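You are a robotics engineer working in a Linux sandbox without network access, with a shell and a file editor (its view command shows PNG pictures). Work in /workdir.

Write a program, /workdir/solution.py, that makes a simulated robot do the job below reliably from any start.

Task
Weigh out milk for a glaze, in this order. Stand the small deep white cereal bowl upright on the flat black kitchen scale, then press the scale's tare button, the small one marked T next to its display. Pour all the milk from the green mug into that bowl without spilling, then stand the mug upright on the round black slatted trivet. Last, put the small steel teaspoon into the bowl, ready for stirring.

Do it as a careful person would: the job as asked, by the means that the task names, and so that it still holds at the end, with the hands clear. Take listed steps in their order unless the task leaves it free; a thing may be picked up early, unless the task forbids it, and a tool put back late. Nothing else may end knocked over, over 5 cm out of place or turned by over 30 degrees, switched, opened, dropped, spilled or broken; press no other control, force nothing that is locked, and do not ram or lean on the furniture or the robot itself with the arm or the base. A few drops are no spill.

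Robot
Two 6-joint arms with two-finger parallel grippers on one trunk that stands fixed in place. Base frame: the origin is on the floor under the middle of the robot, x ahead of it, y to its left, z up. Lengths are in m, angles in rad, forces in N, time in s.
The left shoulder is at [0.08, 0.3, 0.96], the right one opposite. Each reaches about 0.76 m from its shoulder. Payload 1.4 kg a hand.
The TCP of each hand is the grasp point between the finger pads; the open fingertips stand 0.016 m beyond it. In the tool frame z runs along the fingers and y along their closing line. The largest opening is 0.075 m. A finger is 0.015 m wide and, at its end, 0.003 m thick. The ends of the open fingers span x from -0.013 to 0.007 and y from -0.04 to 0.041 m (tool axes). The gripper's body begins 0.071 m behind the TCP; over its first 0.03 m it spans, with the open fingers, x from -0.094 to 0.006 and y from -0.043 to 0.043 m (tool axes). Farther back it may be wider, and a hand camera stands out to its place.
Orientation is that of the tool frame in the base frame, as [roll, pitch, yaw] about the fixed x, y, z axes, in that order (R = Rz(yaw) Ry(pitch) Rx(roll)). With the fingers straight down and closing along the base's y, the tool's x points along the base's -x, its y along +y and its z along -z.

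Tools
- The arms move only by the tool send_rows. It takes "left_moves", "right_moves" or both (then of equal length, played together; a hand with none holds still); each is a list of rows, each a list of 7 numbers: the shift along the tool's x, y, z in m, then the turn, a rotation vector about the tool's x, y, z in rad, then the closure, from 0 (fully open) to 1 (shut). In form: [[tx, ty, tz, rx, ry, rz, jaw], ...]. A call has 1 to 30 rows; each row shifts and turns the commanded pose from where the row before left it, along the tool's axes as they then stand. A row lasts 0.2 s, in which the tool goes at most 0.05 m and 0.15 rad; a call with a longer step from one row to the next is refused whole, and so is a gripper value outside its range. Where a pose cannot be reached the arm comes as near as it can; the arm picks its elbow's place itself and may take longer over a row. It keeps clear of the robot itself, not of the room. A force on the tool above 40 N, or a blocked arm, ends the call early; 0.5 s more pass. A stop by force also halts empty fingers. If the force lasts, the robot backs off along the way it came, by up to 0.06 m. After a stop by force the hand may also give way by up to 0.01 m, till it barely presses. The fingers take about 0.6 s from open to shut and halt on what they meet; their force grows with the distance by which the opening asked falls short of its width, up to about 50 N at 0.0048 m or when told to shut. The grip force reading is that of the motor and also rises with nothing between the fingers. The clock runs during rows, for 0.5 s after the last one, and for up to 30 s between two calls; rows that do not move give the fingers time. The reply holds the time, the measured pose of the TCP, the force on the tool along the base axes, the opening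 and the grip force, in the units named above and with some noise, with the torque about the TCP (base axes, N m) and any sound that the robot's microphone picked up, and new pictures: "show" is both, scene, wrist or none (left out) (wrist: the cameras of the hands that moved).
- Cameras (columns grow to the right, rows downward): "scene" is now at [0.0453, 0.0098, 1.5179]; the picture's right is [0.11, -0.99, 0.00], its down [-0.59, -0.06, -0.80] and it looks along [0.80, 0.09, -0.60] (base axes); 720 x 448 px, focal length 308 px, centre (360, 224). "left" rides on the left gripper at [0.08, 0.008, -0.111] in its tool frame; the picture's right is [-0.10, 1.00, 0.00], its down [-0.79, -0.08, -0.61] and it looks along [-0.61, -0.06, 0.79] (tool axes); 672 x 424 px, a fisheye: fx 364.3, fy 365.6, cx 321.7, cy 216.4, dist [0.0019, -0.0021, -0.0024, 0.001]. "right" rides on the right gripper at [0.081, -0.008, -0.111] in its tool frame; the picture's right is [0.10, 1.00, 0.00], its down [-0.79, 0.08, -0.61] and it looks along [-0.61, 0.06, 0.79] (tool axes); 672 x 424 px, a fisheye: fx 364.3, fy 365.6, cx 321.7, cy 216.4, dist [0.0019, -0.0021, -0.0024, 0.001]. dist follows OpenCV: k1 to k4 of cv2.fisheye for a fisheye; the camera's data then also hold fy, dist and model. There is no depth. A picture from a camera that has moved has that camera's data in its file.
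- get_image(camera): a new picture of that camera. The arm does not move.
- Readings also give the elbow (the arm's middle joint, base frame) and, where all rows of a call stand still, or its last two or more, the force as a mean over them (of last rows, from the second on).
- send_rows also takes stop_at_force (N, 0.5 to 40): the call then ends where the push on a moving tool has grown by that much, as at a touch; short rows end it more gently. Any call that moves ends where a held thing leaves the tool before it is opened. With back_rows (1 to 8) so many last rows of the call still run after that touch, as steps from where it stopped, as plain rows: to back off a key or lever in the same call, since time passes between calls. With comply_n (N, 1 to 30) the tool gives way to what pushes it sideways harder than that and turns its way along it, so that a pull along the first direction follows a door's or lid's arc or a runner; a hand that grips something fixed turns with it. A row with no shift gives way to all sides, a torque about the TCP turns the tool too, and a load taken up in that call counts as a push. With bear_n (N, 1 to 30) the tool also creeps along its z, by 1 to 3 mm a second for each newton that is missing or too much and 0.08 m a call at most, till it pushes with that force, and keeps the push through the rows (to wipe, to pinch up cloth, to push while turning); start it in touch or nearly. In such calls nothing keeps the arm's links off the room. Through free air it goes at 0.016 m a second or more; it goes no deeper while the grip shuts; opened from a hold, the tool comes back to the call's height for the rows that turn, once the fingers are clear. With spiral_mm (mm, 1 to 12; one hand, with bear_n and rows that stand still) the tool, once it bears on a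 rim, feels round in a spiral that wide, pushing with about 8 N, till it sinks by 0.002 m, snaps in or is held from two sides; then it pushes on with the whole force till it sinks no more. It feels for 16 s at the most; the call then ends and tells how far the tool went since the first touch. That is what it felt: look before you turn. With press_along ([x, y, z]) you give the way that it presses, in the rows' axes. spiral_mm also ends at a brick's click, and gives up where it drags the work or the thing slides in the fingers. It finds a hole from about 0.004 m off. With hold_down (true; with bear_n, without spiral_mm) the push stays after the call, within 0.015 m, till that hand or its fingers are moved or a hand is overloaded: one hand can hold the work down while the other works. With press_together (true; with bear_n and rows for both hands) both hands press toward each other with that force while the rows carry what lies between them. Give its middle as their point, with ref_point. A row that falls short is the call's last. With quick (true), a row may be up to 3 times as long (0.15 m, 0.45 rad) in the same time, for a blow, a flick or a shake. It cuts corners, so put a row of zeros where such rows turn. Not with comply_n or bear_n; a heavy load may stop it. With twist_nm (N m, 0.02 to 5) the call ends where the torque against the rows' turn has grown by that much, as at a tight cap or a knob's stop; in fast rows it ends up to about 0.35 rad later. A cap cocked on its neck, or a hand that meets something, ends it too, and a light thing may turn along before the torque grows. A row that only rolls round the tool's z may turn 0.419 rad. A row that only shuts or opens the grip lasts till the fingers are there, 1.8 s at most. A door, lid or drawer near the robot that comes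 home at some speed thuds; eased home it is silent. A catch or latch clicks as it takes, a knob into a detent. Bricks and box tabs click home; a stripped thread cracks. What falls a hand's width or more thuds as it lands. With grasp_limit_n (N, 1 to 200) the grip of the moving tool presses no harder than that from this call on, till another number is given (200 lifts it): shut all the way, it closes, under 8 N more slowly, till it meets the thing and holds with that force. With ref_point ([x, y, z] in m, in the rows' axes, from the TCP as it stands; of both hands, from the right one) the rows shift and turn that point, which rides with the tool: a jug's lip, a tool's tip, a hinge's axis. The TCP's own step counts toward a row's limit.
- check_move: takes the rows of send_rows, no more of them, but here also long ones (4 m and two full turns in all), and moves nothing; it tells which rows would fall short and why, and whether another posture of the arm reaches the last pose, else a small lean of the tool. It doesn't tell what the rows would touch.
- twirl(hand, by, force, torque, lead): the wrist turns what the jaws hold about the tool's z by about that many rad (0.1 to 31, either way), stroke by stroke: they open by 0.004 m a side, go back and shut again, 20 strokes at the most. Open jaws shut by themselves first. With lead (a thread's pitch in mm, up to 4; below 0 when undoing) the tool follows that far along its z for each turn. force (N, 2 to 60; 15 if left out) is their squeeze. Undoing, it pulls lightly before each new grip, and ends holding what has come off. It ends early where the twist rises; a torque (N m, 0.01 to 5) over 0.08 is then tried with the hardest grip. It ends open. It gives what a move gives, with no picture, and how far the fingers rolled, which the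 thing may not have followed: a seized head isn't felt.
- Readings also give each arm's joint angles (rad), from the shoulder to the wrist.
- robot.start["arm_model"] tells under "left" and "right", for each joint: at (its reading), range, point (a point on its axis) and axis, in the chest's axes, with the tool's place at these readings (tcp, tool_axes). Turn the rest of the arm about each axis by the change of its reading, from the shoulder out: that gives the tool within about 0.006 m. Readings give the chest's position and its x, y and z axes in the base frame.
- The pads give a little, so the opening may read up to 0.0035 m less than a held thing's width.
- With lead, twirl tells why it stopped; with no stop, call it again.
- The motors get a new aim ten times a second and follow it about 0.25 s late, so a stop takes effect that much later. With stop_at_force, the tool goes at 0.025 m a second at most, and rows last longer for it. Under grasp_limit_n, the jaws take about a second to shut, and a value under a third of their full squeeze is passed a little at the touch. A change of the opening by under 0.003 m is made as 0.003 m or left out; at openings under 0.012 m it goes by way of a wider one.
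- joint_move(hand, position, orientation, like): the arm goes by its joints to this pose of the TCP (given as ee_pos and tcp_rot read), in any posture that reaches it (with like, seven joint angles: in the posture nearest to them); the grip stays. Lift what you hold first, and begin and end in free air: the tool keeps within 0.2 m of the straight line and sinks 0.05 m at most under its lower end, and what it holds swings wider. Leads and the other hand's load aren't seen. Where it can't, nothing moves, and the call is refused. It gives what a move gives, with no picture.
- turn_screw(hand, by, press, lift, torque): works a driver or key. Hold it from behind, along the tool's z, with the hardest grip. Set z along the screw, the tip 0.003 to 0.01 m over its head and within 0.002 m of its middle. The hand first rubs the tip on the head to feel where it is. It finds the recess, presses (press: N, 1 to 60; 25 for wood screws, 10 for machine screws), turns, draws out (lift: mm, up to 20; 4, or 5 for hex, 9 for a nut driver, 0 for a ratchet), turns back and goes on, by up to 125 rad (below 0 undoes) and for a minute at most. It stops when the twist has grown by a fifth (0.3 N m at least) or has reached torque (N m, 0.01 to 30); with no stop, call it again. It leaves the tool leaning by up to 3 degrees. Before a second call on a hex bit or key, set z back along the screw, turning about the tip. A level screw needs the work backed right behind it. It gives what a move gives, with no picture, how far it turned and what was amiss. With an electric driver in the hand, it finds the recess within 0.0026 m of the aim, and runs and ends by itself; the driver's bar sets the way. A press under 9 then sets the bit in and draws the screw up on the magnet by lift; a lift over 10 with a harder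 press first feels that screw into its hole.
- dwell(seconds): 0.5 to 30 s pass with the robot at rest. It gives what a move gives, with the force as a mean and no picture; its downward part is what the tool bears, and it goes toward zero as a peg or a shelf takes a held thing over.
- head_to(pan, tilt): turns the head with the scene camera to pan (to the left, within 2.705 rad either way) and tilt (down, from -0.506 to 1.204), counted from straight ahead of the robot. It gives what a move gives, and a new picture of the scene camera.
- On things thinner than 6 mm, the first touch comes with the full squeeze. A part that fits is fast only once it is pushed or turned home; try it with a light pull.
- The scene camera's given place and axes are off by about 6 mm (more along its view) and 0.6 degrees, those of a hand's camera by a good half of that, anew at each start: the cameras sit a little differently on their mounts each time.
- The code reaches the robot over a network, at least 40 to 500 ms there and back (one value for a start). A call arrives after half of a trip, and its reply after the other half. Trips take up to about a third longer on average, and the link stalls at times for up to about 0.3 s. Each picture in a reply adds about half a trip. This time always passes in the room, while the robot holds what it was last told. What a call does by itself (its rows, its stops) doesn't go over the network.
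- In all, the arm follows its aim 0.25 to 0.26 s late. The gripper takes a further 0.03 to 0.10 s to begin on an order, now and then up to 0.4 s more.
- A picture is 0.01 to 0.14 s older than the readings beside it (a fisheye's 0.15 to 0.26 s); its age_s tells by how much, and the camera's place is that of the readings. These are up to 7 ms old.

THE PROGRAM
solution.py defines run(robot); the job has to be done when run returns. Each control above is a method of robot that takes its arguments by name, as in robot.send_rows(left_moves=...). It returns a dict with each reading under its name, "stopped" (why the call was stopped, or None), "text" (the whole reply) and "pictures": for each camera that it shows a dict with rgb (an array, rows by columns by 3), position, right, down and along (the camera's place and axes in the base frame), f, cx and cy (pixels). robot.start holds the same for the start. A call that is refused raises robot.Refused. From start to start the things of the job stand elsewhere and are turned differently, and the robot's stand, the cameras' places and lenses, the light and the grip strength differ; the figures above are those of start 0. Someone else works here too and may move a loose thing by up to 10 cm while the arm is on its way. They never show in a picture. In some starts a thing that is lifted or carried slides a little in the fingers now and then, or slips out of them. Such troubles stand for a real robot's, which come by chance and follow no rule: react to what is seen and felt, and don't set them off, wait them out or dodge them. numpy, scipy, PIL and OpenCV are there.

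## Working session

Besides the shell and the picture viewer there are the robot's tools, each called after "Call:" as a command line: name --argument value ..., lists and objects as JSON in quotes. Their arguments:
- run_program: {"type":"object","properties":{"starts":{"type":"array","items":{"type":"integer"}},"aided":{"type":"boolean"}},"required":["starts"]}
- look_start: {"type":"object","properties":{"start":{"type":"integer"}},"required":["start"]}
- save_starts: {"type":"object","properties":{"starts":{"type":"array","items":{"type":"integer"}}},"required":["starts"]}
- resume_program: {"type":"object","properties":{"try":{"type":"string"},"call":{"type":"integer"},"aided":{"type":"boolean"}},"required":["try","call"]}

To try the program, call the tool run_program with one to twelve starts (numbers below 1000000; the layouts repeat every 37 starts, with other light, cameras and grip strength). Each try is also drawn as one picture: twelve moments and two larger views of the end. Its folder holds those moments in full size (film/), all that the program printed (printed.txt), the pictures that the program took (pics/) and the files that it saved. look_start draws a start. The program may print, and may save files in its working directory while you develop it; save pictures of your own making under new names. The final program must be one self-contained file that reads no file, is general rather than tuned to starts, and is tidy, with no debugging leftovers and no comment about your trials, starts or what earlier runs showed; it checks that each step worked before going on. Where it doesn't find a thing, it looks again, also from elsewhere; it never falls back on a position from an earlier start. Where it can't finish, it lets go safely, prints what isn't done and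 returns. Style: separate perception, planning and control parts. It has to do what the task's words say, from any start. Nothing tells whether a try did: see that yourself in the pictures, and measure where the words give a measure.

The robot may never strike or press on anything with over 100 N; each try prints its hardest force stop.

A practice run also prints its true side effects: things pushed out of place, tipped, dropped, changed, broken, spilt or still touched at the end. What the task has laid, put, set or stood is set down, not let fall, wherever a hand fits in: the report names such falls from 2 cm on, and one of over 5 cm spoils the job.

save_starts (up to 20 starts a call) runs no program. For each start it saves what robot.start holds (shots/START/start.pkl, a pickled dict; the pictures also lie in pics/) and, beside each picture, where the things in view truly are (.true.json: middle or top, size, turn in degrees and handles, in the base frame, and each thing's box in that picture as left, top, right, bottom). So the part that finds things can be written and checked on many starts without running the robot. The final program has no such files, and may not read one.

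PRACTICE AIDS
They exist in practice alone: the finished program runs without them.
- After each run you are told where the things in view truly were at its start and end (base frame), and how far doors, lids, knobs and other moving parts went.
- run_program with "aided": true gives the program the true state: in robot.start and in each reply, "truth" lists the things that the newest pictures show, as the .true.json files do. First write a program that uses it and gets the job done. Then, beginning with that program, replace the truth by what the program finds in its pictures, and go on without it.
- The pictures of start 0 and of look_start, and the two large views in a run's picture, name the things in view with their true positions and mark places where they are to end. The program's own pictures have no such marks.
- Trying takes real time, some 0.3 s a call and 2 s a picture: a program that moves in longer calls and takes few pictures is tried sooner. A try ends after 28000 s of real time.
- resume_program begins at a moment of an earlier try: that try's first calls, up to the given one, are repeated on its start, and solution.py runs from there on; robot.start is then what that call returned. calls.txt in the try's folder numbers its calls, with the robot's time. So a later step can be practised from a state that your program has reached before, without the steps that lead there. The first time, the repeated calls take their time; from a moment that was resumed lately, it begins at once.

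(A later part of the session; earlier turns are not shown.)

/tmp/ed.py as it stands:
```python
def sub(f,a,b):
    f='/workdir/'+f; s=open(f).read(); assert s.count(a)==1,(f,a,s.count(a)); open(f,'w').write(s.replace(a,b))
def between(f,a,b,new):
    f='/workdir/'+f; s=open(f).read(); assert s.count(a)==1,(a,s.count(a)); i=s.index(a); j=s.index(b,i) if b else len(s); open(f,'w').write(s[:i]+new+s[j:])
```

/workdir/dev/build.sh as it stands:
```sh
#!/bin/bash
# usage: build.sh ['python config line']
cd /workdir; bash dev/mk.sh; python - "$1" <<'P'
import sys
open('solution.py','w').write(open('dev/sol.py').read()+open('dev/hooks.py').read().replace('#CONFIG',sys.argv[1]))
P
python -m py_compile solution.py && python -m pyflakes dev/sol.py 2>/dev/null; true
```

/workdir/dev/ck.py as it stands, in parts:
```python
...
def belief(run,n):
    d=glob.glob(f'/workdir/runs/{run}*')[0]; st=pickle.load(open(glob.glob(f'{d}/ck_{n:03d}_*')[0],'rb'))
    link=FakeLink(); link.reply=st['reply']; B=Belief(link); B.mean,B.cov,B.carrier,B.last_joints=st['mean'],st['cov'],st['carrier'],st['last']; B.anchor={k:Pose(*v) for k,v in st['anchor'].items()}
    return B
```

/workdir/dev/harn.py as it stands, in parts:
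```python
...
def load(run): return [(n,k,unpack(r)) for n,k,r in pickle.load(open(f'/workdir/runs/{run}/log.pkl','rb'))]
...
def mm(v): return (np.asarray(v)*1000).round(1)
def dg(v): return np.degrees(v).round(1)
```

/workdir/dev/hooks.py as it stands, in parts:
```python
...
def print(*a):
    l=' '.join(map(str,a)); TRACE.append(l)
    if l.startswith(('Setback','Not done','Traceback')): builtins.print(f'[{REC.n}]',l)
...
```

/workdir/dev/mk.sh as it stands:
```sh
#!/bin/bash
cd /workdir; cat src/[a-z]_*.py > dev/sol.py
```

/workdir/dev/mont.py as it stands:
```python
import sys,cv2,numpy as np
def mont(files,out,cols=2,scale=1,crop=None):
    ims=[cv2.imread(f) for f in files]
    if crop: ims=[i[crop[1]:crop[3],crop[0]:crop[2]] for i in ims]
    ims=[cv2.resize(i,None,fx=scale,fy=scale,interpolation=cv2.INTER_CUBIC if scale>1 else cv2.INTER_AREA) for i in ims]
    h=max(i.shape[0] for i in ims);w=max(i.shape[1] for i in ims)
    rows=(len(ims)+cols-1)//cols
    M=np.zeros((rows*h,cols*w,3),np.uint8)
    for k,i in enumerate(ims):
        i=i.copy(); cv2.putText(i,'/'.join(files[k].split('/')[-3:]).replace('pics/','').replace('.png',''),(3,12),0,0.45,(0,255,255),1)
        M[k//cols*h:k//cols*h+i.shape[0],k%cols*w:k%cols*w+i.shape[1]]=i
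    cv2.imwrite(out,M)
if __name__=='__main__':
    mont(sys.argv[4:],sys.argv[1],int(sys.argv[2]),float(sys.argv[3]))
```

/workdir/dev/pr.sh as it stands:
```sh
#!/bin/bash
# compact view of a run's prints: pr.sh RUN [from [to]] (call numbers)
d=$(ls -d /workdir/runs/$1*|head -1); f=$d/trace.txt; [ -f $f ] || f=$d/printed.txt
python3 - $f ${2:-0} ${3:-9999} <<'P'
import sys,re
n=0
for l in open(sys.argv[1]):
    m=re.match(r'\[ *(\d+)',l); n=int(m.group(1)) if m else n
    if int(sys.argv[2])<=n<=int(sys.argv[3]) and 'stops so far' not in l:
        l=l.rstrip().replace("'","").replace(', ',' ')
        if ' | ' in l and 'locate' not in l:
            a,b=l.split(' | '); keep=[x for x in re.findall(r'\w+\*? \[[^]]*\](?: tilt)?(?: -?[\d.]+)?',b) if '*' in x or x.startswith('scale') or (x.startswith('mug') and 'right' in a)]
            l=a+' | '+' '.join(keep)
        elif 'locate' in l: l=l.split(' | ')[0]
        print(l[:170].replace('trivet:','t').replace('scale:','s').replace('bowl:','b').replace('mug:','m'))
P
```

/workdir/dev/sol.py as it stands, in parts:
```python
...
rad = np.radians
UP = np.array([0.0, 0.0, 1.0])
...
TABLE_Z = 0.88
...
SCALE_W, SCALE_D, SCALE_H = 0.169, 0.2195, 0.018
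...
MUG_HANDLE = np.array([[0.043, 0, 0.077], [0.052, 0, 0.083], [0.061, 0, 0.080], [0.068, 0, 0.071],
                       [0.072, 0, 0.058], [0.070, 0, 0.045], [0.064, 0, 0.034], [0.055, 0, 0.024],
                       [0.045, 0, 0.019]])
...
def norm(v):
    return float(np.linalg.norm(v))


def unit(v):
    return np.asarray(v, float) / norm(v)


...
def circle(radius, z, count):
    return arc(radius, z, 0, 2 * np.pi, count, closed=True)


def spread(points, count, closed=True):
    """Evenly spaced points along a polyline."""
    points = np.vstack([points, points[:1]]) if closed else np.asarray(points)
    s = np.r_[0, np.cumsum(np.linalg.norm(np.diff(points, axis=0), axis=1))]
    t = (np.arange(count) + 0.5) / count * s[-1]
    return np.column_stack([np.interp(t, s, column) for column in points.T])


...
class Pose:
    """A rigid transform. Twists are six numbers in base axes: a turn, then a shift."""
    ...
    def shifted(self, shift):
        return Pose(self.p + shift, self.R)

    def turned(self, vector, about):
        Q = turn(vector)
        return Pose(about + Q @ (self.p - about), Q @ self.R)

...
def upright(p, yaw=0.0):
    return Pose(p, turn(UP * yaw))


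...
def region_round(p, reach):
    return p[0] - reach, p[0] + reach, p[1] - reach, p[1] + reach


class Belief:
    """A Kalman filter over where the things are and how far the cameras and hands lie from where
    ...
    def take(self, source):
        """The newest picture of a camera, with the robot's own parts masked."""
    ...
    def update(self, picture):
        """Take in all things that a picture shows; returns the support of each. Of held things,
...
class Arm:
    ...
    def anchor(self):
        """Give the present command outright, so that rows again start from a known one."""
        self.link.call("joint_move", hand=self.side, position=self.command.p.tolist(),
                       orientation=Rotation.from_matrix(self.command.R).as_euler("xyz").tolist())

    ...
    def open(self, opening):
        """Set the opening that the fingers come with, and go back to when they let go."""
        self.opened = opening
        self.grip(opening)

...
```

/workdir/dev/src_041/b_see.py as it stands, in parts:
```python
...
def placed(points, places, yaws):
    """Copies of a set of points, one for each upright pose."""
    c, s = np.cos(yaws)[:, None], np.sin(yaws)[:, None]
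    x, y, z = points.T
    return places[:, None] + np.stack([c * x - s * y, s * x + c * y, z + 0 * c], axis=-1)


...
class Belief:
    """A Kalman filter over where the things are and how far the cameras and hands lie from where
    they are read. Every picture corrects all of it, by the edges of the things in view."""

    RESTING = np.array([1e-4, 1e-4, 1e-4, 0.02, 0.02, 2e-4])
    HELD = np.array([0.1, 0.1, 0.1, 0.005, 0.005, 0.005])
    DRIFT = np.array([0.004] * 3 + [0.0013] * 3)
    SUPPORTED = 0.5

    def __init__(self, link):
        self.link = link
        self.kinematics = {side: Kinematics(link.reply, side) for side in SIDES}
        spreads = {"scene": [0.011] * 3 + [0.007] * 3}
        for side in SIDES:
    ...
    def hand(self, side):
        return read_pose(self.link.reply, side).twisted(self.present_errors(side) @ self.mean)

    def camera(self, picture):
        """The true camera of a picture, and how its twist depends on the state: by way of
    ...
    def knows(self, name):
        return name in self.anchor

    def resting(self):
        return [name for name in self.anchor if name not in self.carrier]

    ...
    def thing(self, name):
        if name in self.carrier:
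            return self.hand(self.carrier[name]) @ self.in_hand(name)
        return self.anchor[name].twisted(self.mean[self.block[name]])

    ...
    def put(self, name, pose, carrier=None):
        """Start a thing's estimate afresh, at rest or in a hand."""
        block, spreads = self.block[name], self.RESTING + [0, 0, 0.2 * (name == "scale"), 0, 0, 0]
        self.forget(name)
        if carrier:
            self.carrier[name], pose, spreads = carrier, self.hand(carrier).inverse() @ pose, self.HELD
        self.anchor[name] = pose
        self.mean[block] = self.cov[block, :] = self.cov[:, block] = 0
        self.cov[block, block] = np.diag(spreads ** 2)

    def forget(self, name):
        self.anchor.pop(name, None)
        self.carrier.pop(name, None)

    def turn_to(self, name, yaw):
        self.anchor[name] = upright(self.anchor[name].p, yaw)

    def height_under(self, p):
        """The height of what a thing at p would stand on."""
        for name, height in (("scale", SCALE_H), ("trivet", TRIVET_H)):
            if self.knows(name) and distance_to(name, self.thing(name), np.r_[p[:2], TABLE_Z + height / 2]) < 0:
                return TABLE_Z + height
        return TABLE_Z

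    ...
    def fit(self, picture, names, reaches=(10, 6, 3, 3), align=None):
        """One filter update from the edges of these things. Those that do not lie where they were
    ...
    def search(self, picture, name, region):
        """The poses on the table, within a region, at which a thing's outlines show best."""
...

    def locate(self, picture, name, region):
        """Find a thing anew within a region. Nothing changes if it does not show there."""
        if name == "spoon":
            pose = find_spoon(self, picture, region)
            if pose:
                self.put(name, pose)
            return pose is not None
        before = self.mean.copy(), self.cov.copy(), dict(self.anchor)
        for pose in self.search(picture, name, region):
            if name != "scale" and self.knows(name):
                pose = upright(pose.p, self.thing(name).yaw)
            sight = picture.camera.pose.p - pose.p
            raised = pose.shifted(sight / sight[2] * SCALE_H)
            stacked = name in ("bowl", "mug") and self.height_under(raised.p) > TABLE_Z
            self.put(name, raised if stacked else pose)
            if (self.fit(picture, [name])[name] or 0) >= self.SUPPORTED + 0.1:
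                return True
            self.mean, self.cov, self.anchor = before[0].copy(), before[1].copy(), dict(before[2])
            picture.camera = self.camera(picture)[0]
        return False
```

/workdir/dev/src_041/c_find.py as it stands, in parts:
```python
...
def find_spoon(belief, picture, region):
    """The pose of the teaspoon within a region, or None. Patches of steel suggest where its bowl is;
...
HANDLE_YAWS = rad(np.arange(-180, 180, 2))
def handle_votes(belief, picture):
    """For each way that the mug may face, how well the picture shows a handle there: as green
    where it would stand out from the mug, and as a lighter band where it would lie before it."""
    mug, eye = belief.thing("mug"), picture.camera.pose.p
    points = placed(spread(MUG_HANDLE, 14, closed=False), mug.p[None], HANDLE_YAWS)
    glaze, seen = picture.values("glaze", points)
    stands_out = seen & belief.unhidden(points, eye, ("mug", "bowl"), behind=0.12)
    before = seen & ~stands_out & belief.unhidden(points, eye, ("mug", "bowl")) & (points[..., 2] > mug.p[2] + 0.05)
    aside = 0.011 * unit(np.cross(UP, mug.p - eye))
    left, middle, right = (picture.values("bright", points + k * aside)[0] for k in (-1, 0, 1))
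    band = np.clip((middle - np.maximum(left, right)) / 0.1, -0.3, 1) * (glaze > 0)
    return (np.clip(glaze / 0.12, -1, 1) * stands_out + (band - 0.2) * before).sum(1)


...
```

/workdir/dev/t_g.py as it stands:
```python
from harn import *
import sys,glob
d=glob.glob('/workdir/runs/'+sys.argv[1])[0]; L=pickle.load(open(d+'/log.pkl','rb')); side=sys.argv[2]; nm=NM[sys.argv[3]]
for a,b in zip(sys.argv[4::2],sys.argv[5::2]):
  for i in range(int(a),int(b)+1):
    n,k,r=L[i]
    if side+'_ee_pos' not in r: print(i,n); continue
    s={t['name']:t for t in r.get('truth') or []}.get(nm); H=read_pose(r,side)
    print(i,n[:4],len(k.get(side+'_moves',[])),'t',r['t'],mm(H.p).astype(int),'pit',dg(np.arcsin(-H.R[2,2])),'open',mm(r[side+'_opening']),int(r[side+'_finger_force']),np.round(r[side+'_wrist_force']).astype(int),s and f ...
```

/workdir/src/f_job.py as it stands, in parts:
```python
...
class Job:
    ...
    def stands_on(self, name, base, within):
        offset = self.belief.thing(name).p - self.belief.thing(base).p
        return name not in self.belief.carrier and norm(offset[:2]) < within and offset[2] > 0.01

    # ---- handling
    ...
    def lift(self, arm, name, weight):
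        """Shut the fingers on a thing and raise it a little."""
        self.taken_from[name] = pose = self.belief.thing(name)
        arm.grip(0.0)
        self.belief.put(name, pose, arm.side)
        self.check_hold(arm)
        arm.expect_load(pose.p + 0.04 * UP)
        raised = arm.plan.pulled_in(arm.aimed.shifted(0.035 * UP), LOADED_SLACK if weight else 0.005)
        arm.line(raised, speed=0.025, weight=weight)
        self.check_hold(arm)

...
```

View /tmp/m.png

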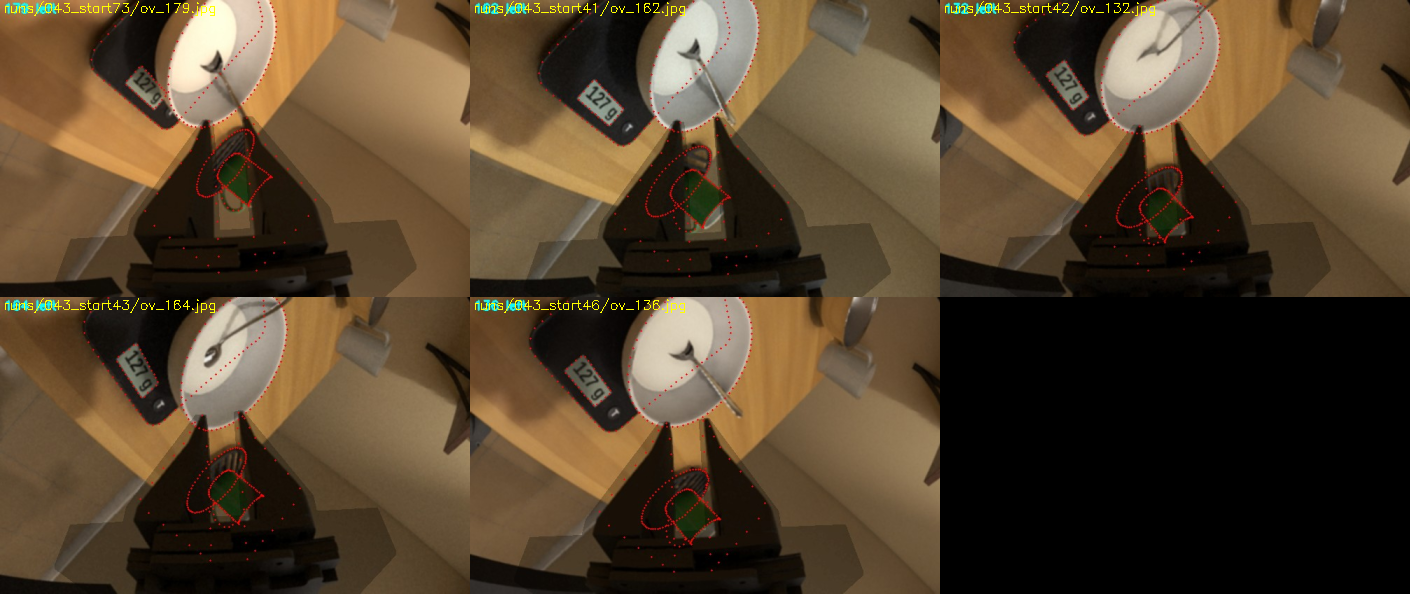

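```bash
cd /workdir/dev; export OMP_NUM_THREADS=1; python - <<'P'
from ed import *
f='src/b_see.py'
sub(f,"    HELD = np.array([0.1,","    LEANING = np.array([0.2, 0.2, 1e-4, 0.02, 0.02, 0.005])\n    HELD = np.array([0.1,")
between(f,'        """Start a thing\'s estimate afresh, at rest or in a hand."""','        self.forget(name)\n        if carrier','''        """Start a thing's estimate afresh: standing, leaning or in a hand."""
        block = self.block[name]
        spreads = self.LEANING if pose.tilt > 0.01 else self.RESTING + [0, 0, 0.2 * (name == "scale"), 0, 0, 0]
''')
sub(f,"        self.anchor[name] = upright(self.anchor[name].p, yaw)\n","        self.anchor[name] = self.anchor[name] @ upright(np.zeros(3), yaw - self.thing(name).yaw)\n")
between(f,'    def locate(self, picture, name, region):',None,'''    def stances(self, name, pose, eye):
        """The ways in which a thing may stand that shows at this pose on the table. A bowl or a mug
        may also stand on a flat thing, or lean on its edge."""
        if name not in ("bowl", "mug"):
            return [pose]
        rise = (eye - pose.p) / (eye - pose.p)[2]
        pose = upright(pose.p, self.thing(name).yaw) if self.knows(name) else pose
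        raised = pose.shifted(SCALE_H * rise)
        uphill = sum(step * (self.height_under(pose.p + step) > TABLE_Z) for step in circle(0.07, 0, 24))
        leaning = [pose.turned(lean * np.cross(unit(uphill), UP), pose.p + 0.06 * UP).shifted(0.006 * rise)
                   for lean in rad([12, 25]) if norm(uphill) > 0.01]
        return [raised if self.height_under(raised.p) > TABLE_Z else pose, *leaning]

    def locate(self, picture, name, region):
        """Find a thing anew within a region. Nothing changes if it does not show there."""
        if name == "spoon":
            pose = find_spoon(self, picture, region)
            if pose:
                self.put(name, pose)
            return pose is not None
        before = best = self.mean, self.cov, self.anchor
        least = self.SUPPORTED + 0.1
        for place in self.search(picture, name, region):
            for pose in self.stances(name, place, picture.camera.pose.p):
                self.mean, self.cov, self.anchor = (part.copy() for part in before)
                self.put(name, pose)
                support = (self.fit(picture, [name])[name] or 0) - 0.15 * (pose.tilt > 0.01)
                if support >= least:
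                    least, best = support, (self.mean, self.cov, self.anchor)
            self.mean, self.cov, self.anchor = best
            picture.camera = self.camera(picture)[0]
            if best is not before:
                return True
        return False
''')
f='src/c_find.py'
sub(f,"    points = placed(spread(MUG_HANDLE, 14, closed=False), mug.p[None], HANDLE_YAWS)\n","    points = mug @ placed(spread(MUG_HANDLE, 14, closed=False), np.zeros((1, 3)), HANDLE_YAWS - mug.yaw)\n")
f='src/f_job.py'
sub(f,'''        offset = self.belief.thing(name).p - self.belief.thing(base).p
        return name not in self.belief.carrier and norm(offset[:2]) < within and offset[2] > 0.01
''','''        pose = self.belief.thing(name)
        offset = pose.p - self.belief.thing(base).p
        return name in self.belief.resting() and pose.tilt < rad(8) and norm(offset[:2]) < within and offset[2] > 0.01
''')
P
cd ..; ls runs/043_start45/ck*; cp runs/043_start45/ck_069_stand_bowl.pkl ck/; dev/build.sh "RESUME='/workdir/ck/ck_069_stand_bowl.pkl'; UNTIL='stand_bowl'; Job.TRIES=3"; sed -n 66,72p runs/043_start45/calls.txt | cut -c1-120
```

```text
runs/043_start45/ck_000_begin.pkl
runs/043_start45/ck_004_stand_bowl.pkl
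runs/043_start45/ck_035_stand_bowl.pkl
runs/043_start45/ck_069_stand_bowl.pkl
runs/043_start45/ck_082_stand_bowl.pkl
runs/043_start45/ck_095_stand_bowl.pkl
66 102.1 s send_rows
67 102.8 s joint_move
68 103.8 s send_rows
69 104.8 s head_to
70 106.1 s head_to
71 108.0 s head_to
72 109.7 s head_to
```

Call:
resume_program --try "043_start45" --call 69 --aided true

```text
start 45: the program ran to its end; ended at 152 s after 32 calls; force stops 0; side effects: none; picture: runs/044_start45/film.png
truly, at the start (base frame, m): cereal bowl middle [0.697, 0.307, 0.914], turned -14.0 degrees; kitchen scale middle [0.693, 0.105, 0.889], turned -97.0 degrees; kitchen scale tare button middle [0.601, 0.061, 0.899], slid to -0.0 (shut 0.0, open 0.002); mug middle [0.745, -0.068, 0.927], turned 6.0 degrees; trivet middle [0.567, -0.205, 0.889], turned -90.0 degrees; teaspoon middle [0.514, 0.201, 0.887], turned 90.0 degrees; cutlery drawer middle [0.731, 0.049, 0.725], slid to 0.0 (shut 0.0, open 0.4)
truly, at the end (base frame, m): cereal bowl middle [0.683, 0.088, 0.932], turned -14.0 degrees; kitchen scale middle [0.693, 0.105, 0.889], turned -97.0 degrees; kitchen scale tare button middle [0.601, 0.061, 0.899], slid to -0.0 (shut 0.0, open 0.002); mug middle [0.745, -0.068, 0.927], turned 6.0 degrees; trivet middle [0.567, -0.205, 0.889], turned -90.0 degrees; teaspoon middle [0.514, 0.201, 0.887], turned 90.0 degrees
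truly, parts that move: kitchen scale tare button slides from 0 (shut) to 2 (open) mm: -0 at the start, -0 to -0 on the way, -0 at the end; cutlery drawer slides from 0 (shut) to 400 (open) mm: 0 at the start, 0 to 0 on the way, 0 at the end
[101   152] cpu 2
```

```bash
cd /workdir; dev/pr.sh 044_start45; cd dev; python t_g.py 044_start45 left bowl 14 28 | grep -v get_; cd ..; python dev/mont.py /tmp/m.png 3 0.65 $(ls runs/044_start45/ov_*.jpg | head -9)
```

```text
[ 69     0] ===== stand_bowl
[ 69     0] survey scale trivet bowl mug spoon
[ 70   106]  scene {s 0.79 t 0.97 b 0.28 m 0.92} | scale [9.4 -1.7] -0.4
[ 70   106]  locate bowl False  |
[ 70   106]  locate bowl True [702.0 209.2 893.2] -168.4 0.91
[ 70   106]  locate spoon True [525.1 199.6 880.0] 89.0 0.28
[ 70   106] view left scale 60
[ 72   110]  left {s 0.96 t 0.65 b 1.0 m 0.8} hand [-0.1 -0.3 0.0] 0.1 | scale [9.8 -1.7] -0.4
[ 72   110] view left bowl 65 -15 -50
[ 74   113]  left {s 1.0 b 0.95 m 0.79} hand [0.0 -0.5 0.4] 0.1 | scale [9.4 -1.4] -0.4
[ 74   113] plan_bowl_grasp pitch 43.2 (0.1s)
[ 74   113] reach_for left bowl [65.9 16.2 55.9] 0.036
[ 78   119]  left {s 0.97 b 0.96 m 0.84} hand [0.2 -1.4 0.2] 0.3 | scale [9.7 -1.9] -0.4
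[ 82   123]  left {b 0.97 m 0.37} hand [-0.4 1.2 0.7] 0.0 | scale [9.1 -1.5] -0.4
[ 84   126]  -> pitch 43.2 off [1.2 -0.1 0.4] 0.4
[ 84   126] lift left bowl 3.0
[ 85   127]  grip 0.0 -> 11.0
[ 86   130]  lag left [-2.3 0.1 -10.7] [0.1 0.8 0.3 0.6 0.4 0.6] lead [0.2 -0.2 0.6 -0.4 0.5 0.3]
[ 86   130]  true (16 0.892)
[ 86   130]  -> opening 10.8 weight 3.0
[ 86   130] set_down left bowl f scale
[ 87   130]  left {s 0.96 m 0.68} hand [-0.1 0.6 -1.0] 0.2 | scale [9.5 -1.8] -0.4 bowl* [8.7 -4.3 -0.2] tilt 18.6
[ 88   130]  scene {s 0.85 t 0.98 m 0.86} | scale [9.5 -1.8] -0.4 bowl* [8.7 -4.3 -0.2] tilt 18.6
[ 88   130]  plan_set_down pitch 43.9 lean 0.0 slide 0.0 (0.0s)
[ 91   136]  left {s 1.0} hand [-0.4 -0.6 -0.4] 0.0 | scale [10.0 -2.5] -0.4 bowl* [6.1 -1.7 -2.1] tilt 0.8
[ 92   136]  scene {s 0.7 t 0.98 m 0.85} | scale [9.9 -2.5] -0.4 bowl* [5.1 -1.8 -2.1] tilt 0.8
[ 92   136]  plan_set_down pitch 43.9 lean 0.0 slide 0.0 (0.0s)
[ 96   142]  withdraw left
[100   150] survey bowl scale
[101   152]  scene {s 0.76 t 0.98 b 0.91 m 0.86} | scale [9.8 -2.7] -0.4
[101   152] cpu 2
14 send 5 t 124.9 [640 200 957] pit 30.0 open 36.1 0 [-7  0  0] [0.693, 0.223, 0.923] y0.0 tilt 18 [0.865, 0.982]  
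15 send 3 t 126.0 [639 200 953] pit 30.8 open 36.1 0 [-3  0  0] [0.693, 0.223, 0.923] y0.0 tilt 18 [0.865, 0.982]  
16 send 2 t 127.2 [637 200 951] pit 31.1 open 11.0 58 [-2  1  1] [0.696, 0.225, 0.923] y-1.0 tilt 17 [0.867, 0.979]  
17 send 13 t 130.5 [637 200 979] pit 31.6 open 10.8 57 [-4  0 -6] [0.695, 0.226, 0.949] y-1.0 tilt 16 [0.892, 1.006]  
20 send 15 t 134.4 [600  76 992] pit 43.4 open 10.8 58 [ 7 -2 -1] [0.665, 0.095, 0.977] y-12.0 tilt 2 [0.939, 1.015]  
21 send 3 t 135.6 [607  74 963] pit 44.5 open 10.3 57 [ 2 -1 -2] [0.673, 0.091, 0.949] y-13.0 tilt 3 [0.91, 0.987]  
24 send 4 t 137.3 [618  72 958] pit 43.7 open 10.3 58 [-16   4  -7] [0.683, 0.088, 0.946] y-13.0 tilt 4 [0.905, 0.986]  
25 send 5 t 138.8 [617  72 947] pit 43.5 open 10.3 57 [-3  0 -4] [0.682, 0.087, 0.934] y-13.0 tilt 4 [0.894, 0.975]  
26 send 8 t 141.0 [616  73 946] pit 43.7 open 10.3 58 [ 3 -1  1] [0.682, 0.087, 0.934] y-14.0 tilt 4 [0.893, 0.976]  
27 send 2 t 142.2 [616  73 946] pit 43.6 open 36.3 0 [1 0 0] [0.683, 0.088, 0.932] y-14.0 tilt 0 [0.898, 0.966]  
28 send 10 t 144.8 [598  97 981] pit 44.7 open 36.3 0 [ 7 -2  2] [0.683, 0.088, 0.932] y-14.0 tilt 0 [0.898, 0.966]  
```

View /tmp/m.png

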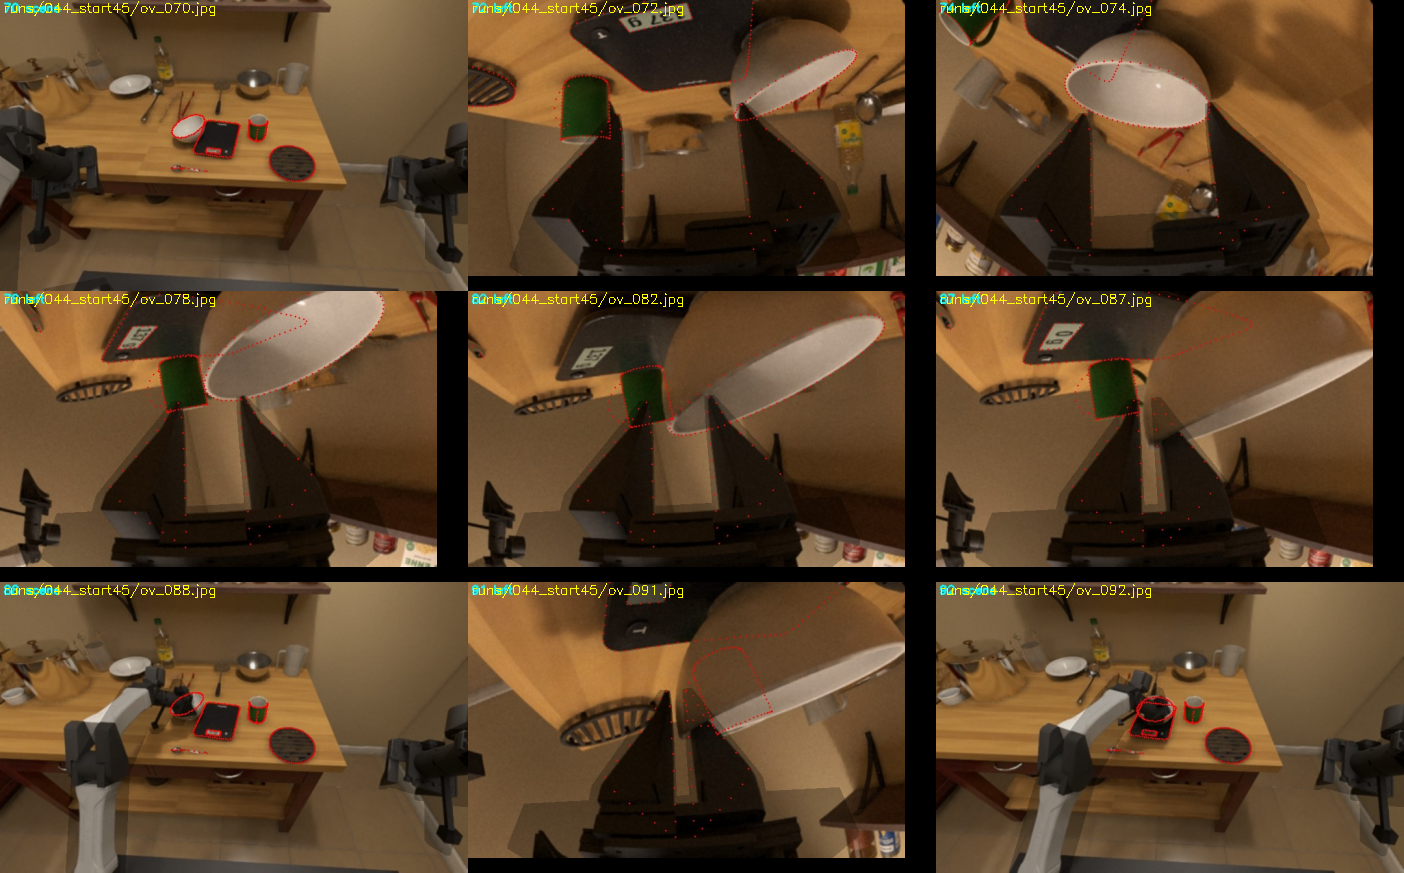

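```bash
cd /workdir/dev; export OMP_NUM_THREADS=1; cat > t_lean.py <<'P'
from harn import *
import time
L=load('043_start45'); st=pickle.load(open('../ck/ck_069_stand_bowl.pkl','rb'))
class R: pass
def belief(i):
    link=R(); link.reply={}
    for n,k,r in L[:i+1]: link.reply.update(r)
    B=Belief(link); B.mean,B.cov,B.carrier,B.last_joints=st['mean'].copy(),st['cov'].copy(),dict(st['carrier']),dict(st['last']); B.anchor={k:Pose(*v) for k,v in st['anchor'].items()}
    return B
for i in range(69,len(L)):
    for src in L[i][2].get('pictures',{}):
        out=[]
        for dx in np.arange(0,0.008,0.002):
            B=belief(i); pic=B.take(src); B.update(pic); t0=time.time()
            ok=B.locate(pic,'bowl',region_round(B.thing('bowl').p+[dx,0.5*dx,0],0.14)); P=B.thing('bowl')
            out.append(f'{dg(P.tilt)}/{B.support(pic,"bowl"):.2f}' if ok else '-')
        print(i,src,out,mm(P@[0,0,.034]),'%.1fs'%(time.time()-t0))
P
python t_lean.py
```

```text
69 scene ['17.1/0.91', '17.1/0.91', '17.1/0.91', '17.1/0.91'] [703.1 219.2 925.8] 0.0s
70 scene ['17.1/0.91', '17.1/0.89', '17.1/0.91', '17.1/0.91'] [703.1 219.2 925.8] 0.0s
71 scene ['16.8/0.92', '16.8/0.92', '16.7/0.89', '16.8/0.92'] [695.7 219.7 927.2] 0.0s
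72 scene ['16.4/0.89', '16.4/0.89', '16.3/0.84', '16.3/0.84'] [702.6 213.2 926.7] 0.0s
73 scene ['16.8/0.89', '17.0/0.88', '16.8/0.89', '16.8/0.89'] [703.  219.1 926. ] 0.0s
75 left ['18.0/0.96', '18.0/0.96', '18.0/0.96', '18.0/0.96'] [710.7 221.1 921.3] 0.1s
79 right ['-', '-', '-', '-'] [711.  180.6 932. ] 0.1s
82 scene ['16.8/0.89', '17.0/0.91', '16.9/0.89', '-'] [711.  180.6 932. ] 0.1s
83 scene ['16.8/0.89', '16.9/0.89', '16.8/0.89', '16.9/0.89'] [703.2 219.9 925.9] 0.1s
84 scene ['16.8/0.92', '16.8/0.92', '16.8/0.92', '16.0/0.88'] [700.8 220.6 922.4] 0.1s
85 scene ['16.7/0.92', '16.7/0.92', '16.6/0.91', '16.6/0.91'] [702.3 213.1 927. ] 0.0s
86 scene ['16.9/0.89', '16.9/0.89', '16.9/0.89', '16.9/0.89'] [703.5 219.8 925.7] 0.1s
88 left ['18.1/0.96', '18.1/0.96', '18.0/0.93', '18.1/0.96'] [705.3 220.2 924. ] 0.1s
92 right ['-', '-', '-', '-'] [711.  180.6 932. ] 0.1s
95 scene ['16.8/0.89', '16.8/0.89', '16.8/0.89', '16.8/0.89'] [703.3 219.8 925.7] 0.1s
96 scene ['16.8/0.89', '16.8/0.89', '16.8/0.89', '16.8/0.89'] [703.3 219.7 925.8] 0.1s
97 scene ['16.5/0.92', '16.5/0.89', '15.2/0.77', '16.5/0.95'] [693.1 220.2 928.7] 0.0s
98 scene ['16.6/0.91', '16.6/0.91', '16.5/0.91', '16.6/0.92'] [699.2 212.  929.1] 0.0s
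99 scene ['16.8/0.89', '16.5/0.89', '16.7/0.89', '16.7/0.89'] [703.  219.2 925.9] 0.0s
101 left ['18.2/0.98', '18.2/0.98', '18.2/0.98', '18.2/0.98'] [704.3 220.4 923.9] 0.1s
105 right ['-', '-', '-', '-'] [711.  180.6 932. ] 0.1s
108 scene ['16.8/0.91', '16.8/0.91', '16.9/0.91', '16.8/0.91'] [701.6 216.7 927.1] 0.0s
109 scene ['16.9/0.91', '16.8/0.89', '16.8/0.89', '16.9/0.91'] [703.2 219.3 925.9] 0.0s
```

```bash
cd /workdir; dev/build.sh "Job.TRIES=5"
```

```text
(no output)
```

Call:
run_program --starts '[47,48,49,50,52,53,54,55]' --aided true

```text
start 47: the program ran to its end; ended at 246 s after 144 calls; force stops 0; side effects: none; picture: runs/045_start47/film.png
truly, at the start (base frame, m): cereal bowl middle [0.569, 0.386, 0.914], turned 41.0 degrees; kitchen scale middle [0.638, 0.1, 0.889], turned -90.0 degrees; kitchen scale tare button middle [0.552, 0.045, 0.899], slid to -0.0 (shut 0.0, open 0.002); mug middle [0.734, -0.15, 0.927], turned -153.0 degrees; trivet middle [0.551, -0.22, 0.889], turned 3.0 degrees; teaspoon middle [0.498, 0.18, 0.887], turned 90.0 degrees
truly, at the end (base frame, m): cereal bowl middle [0.645, 0.103, 0.932], turned 12.0 degrees; kitchen scale middle [0.638, 0.1, 0.889], turned -90.0 degrees; kitchen scale tare button middle [0.552, 0.045, 0.899], slid to -0.0 (shut 0.0, open 0.002); mug middle [0.533, -0.213, 0.945], turned 168.0 degrees; trivet middle [0.551, -0.22, 0.889], turned 3.0 degrees; teaspoon middle [0.648, 0.069, 0.946], turned 84.0 degrees
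truly, parts that move: kitchen scale tare button slides from 0 (shut) to 2 (open) mm: -0 at the start, -0 to 2 on the way, -0 at the end; cutlery drawer slides from 0 (shut) to 400 (open) mm: 0 at the start, 0 to 0 on the way, 0 at the end
[144   246] cpu 10

start 48: the program ran to its end; ended at 314 s after 188 calls; force stops 1, the hardest at 40 N; side effects: none; picture: runs/045_start48/film.png
truly, at the start (base frame, m): cereal bowl middle [0.676, 0.373, 0.914], turned -93.0 degrees; kitchen scale middle [0.68, 0.184, 0.889], turned -90.0 degrees; kitchen scale tare button middle [0.594, 0.129, 0.899], slid to -0.0 (shut 0.0, open 0.002); mug middle [0.717, 0.023, 0.927], turned 87.0 degrees; trivet middle [0.66, -0.147, 0.889], turned -175.0 degrees; teaspoon middle [0.511, 0.314, 0.887], turned -108.0 degrees
truly, at the end (base frame, m): cereal bowl middle [0.668, 0.163, 0.932], turned -117.0 degrees; kitchen scale middle [0.68, 0.184, 0.889], turned -90.0 degrees; kitchen scale tare button middle [0.594, 0.129, 0.899], slid to -0.0 (shut 0.0, open 0.002); mug middle [0.642, -0.157, 0.945], turned -151.0 degrees; trivet middle [0.66, -0.147, 0.889], turned -175.0 degrees; teaspoon middle [0.683, 0.13, 0.947], turned 108.0 degrees
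truly, parts that move: kitchen scale tare button slides from 0 (shut) to 2 (open) mm: -0 at the start, -0 to 1.9 on the way, -0 at the end; cutlery drawer slides from 0 (shut) to 400 (open) mm: 0 at the start, 0 to 0 on the way, 0 at the end
[22] Setback: send_rows was stopped: stopped in row 1 (left hand): the force on the tool passed its limit at 40 N (the readings are from after the stop); the commanded pose is now the measured one.
[188   314] cpu 15

start 49: the program ran to its end; ended at 425 s after 237 calls; force stops 0; side effects: none; picture: runs/045_start49/film.png
truly, at the start (base frame, m): cereal bowl middle [0.7, 0.228, 0.914], turned -170.0 degrees; kitchen scale middle [0.68, 0.015, 0.889], turned -90.0 degrees; kitchen scale tare button middle [0.594, -0.04, 0.899], slid to -0.0 (shut 0.0, open 0.002); mug middle [0.667, -0.145, 0.927], turned 14.0 degrees; trivet middle [0.58, -0.313, 0.889], turned -179.0 degrees; teaspoon middle [0.535, 0.197, 0.887], turned -68.0 degrees; cutlery drawer middle [0.731, 0.049, 0.725], slid to 0.0 (shut 0.0, open 0.4)
truly, at the end (base frame, m): cereal bowl middle [0.682, 0.014, 0.932], turned 173.0 degrees; kitchen scale middle [0.68, 0.015, 0.889], turned -90.0 degrees; kitchen scale tare button middle [0.594, -0.04, 0.899], slid to -0.0 (shut 0.0, open 0.002); mug middle [0.559, -0.315, 0.945], turned -168.0 degrees; trivet middle [0.58, -0.313, 0.889], turned -179.0 degrees; teaspoon middle [0.717, 0.027, 0.947], turned -147.0 degrees
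truly, parts that move: kitchen scale tare button slides from 0 (shut) to 2 (open) mm: -0 at the start, -0 to 1.8 on the way, -0 at the end; cutlery drawer slides from 0 (shut) to 400 (open) mm: 0 at the start, 0 to 0 on the way, 0 at the end
[10] Setback: the bowl is not where it was.
[134] Setback: the mug has slid too far in the fingers.
[237   425] cpu 18

start 50: the program ran to its end; ended at 314 s after 165 calls; force stops 0; side effects: none; picture: runs/045_start50/film.png
truly, at the start (base frame, m): cereal bowl middle [0.649, 0.264, 0.914], turned -93.0 degrees; kitchen scale middle [0.68, 0.056, 0.889], turned -90.0 degrees; kitchen scale tare button middle [0.594, 0.001, 0.899], slid to -0.0 (shut 0.0, open 0.002); mug middle [0.551, -0.101, 0.927], turned 12.0 degrees; trivet middle [0.6, -0.274, 0.889], turned 0.0 degrees; teaspoon middle [0.527, 0.148, 0.887], turned 77.0 degrees; cutlery drawer middle [0.731, 0.099, 0.725], slid to 0.0 (shut 0.0, open 0.4)
truly, at the end (base frame, m): cereal bowl middle [0.689, 0.053, 0.932], turned -117.0 degrees; kitchen scale middle [0.68, 0.056, 0.889], turned -90.0 degrees; kitchen scale tare button middle [0.594, 0.001, 0.899], slid to -0.0 (shut 0.0, open 0.002); mug middle [0.582, -0.277, 0.945], turned -165.0 degrees; trivet middle [0.6, -0.274, 0.889], turned 0.0 degrees; teaspoon middle [0.685, 0.022, 0.946], turned 75.0 degrees
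truly, parts that move: kitchen scale tare button slides from 0 (shut) to 2 (open) mm: -0 at the start, -0 to 1.6 on the way, -0 at the end; cutlery drawer slides from 0 (shut) to 400 (open) mm: 0 at the start, 0 to 0 on the way, 0 at the end
[165   314] cpu 14

start 52: the program ran to its end; ended at 307 s after 161 calls; force stops 0; side effects: none; picture: runs/045_start52/film.png
truly, at the start (base frame, m): cereal bowl middle [0.589, 0.373, 0.914], turned -85.0 degrees; kitchen scale middle [0.673, 0.108, 0.889], turned -111.0 degrees; kitchen scale tare button middle [0.573, 0.087, 0.899], slid to -0.0 (shut 0.0, open 0.002); mug middle [0.712, -0.076, 0.927], turned 4.0 degrees; trivet middle [0.598, -0.255, 0.889], turned 30.0 degrees; teaspoon middle [0.49, 0.18, 0.887], turned 90.0 degrees
truly, at the end (base frame, m): cereal bowl middle [0.679, 0.095, 0.932], turned -109.0 degrees; kitchen scale middle [0.673, 0.108, 0.889], turned -111.0 degrees; kitchen scale tare button middle [0.573, 0.087, 0.899], slid to -0.0 (shut 0.0, open 0.002); mug middle [0.579, -0.259, 0.945], turned -163.0 degrees; trivet middle [0.598, -0.255, 0.889], turned 30.0 degrees; teaspoon middle [0.702, 0.121, 0.947], turned -128.0 degrees
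truly, parts that move: kitchen scale tare button slides from 0 (shut) to 2 (open) mm: -0 at the start, -0 to 1.7 on the way, -0 at the end; cutlery drawer slides from 0 (shut) to 400 (open) mm: 0 at the start, 0 to 0 on the way, 0 at the end
[161   307] cpu 16

start 53: the program ran to its end; ended at 315 s after 181 calls; force stops 0; side effects: none; picture: runs/045_start53/film.png
truly, at the start (base frame, m): cereal bowl middle [0.653, 0.349, 0.914], turned -8.0 degrees; kitchen scale middle [0.704, 0.098, 0.889], turned -103.0 degrees; kitchen scale tare button middle [0.608, 0.064, 0.899], slid to -0.0 (shut 0.0, open 0.002); mug middle [0.74, -0.091, 0.927], turned 2.0 degrees; trivet middle [0.557, -0.266, 0.889], turned 171.0 degrees; teaspoon middle [0.511, 0.245, 0.887], turned -72.0 degrees; cutlery drawer middle [0.731, 0.099, 0.725], slid to 0.0 (shut 0.0, open 0.4)
truly, at the end (base frame, m): cereal bowl middle [0.693, 0.08, 0.932], turned -31.0 degrees; kitchen scale middle [0.704, 0.098, 0.889], turned -103.0 degrees; kitchen scale tare button middle [0.608, 0.064, 0.899], slid to -0.0 (shut 0.0, open 0.002); mug middle [0.542, -0.268, 0.945], turned -163.0 degrees; trivet middle [0.557, -0.266, 0.889], turned 171.0 degrees; teaspoon middle [0.718, 0.09, 0.945], turned -143.0 degrees
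truly, parts that move: kitchen scale tare button slides from 0 (shut) to 2 (open) mm: -0 at the start, -0 to 0.8 on the way, -0 at the end; cutlery drawer slides from 0 (shut) to 400 (open) mm: 0 at the start, 0 to 0 on the way, 0 at the end
[13] Setback: the bowl is not where it was.
[181   314] cpu 18

start 54: the program ran to its end; ended at 425 s after 237 calls; force stops 0; side effects: none; picture: runs/045_start54/film.png
truly, at the start (base frame, m): cereal bowl middle [0.68, 0.401, 0.914], turned -21.0 degrees; kitchen scale middle [0.68, 0.194, 0.889], turned -90.0 degrees; kitchen scale tare button middle [0.594, 0.139, 0.899], slid to -0.0 (shut 0.0, open 0.002); mug middle [0.62, 0.032, 0.927], turned 1.0 degrees; trivet middle [0.745, -0.147, 0.889], turned -131.0 degrees; teaspoon middle [0.554, 0.403, 0.887], turned -92.0 degrees
truly, at the end (base frame, m): cereal bowl middle [0.666, 0.175, 0.932], turned -41.0 degrees; kitchen scale middle [0.68, 0.194, 0.889], turned -90.0 degrees; kitchen scale tare button middle [0.594, 0.139, 0.899], slid to -0.0 (shut 0.0, open 0.002); mug middle [0.724, -0.151, 0.945], turned -154.0 degrees; trivet middle [0.745, -0.147, 0.889], turned -131.0 degrees; teaspoon middle [0.675, 0.137, 0.948], turned 92.0 degrees
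truly, parts that move: kitchen scale tare button slides from 0 (shut) to 2 (open) mm: -0 at the start, -0 to 1.7 on the way, -0 at the end; cutlery drawer slides from 0 (shut) to 400 (open) mm: 0 at the start, 0 to 0 on the way, 0 at the end
[10] Setback: the bowl is not where it was.
[137] Setback: the mug has slid too far in the fingers.
[237   425] cpu 16

start 55: the program ran to its end; ended at 319 s after 179 calls; force stops 0; side effects: none; picture: runs/045_start55/film.png
truly, at the start (base frame, m): cereal bowl middle [0.679, 0.306, 0.914], turned 83.0 degrees; kitchen scale middle [0.713, 0.105, 0.889], turned -84.0 degrees; kitchen scale tare button middle [0.633, 0.042, 0.899], slid to -0.0 (shut 0.0, open 0.002); mug middle [0.751, -0.079, 0.927], turned 29.0 degrees; trivet middle [0.622, -0.285, 0.889], turned 161.0 degrees; teaspoon middle [0.551, 0.124, 0.887], turned 76.0 degrees; cutlery drawer middle [0.731, 0.049, 0.725], slid to 0.0 (shut 0.0, open 0.4)
truly, at the end (base frame, m): cereal bowl middle [0.702, 0.088, 0.932], turned 63.0 degrees; kitchen scale middle [0.713, 0.105, 0.889], turned -84.0 degrees; kitchen scale tare button middle [0.633, 0.042, 0.899], slid to -0.0 (shut 0.0, open 0.002); mug middle [0.603, -0.291, 0.945], turned -164.0 degrees; trivet middle [0.622, -0.285, 0.889], turned 161.0 degrees; teaspoon middle [0.701, 0.053, 0.947], turned 82.0 degrees
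truly, parts that move: kitchen scale tare button slides from 0 (shut) to 2 (open) mm: -0 at the start, -0 to 1.8 on the way, -0 at the end; cutlery drawer slides from 0 (shut) to 400 (open) mm: 0 at the start, 0 to 0 on the way, 0 at the end
[179   319] cpu 18
```

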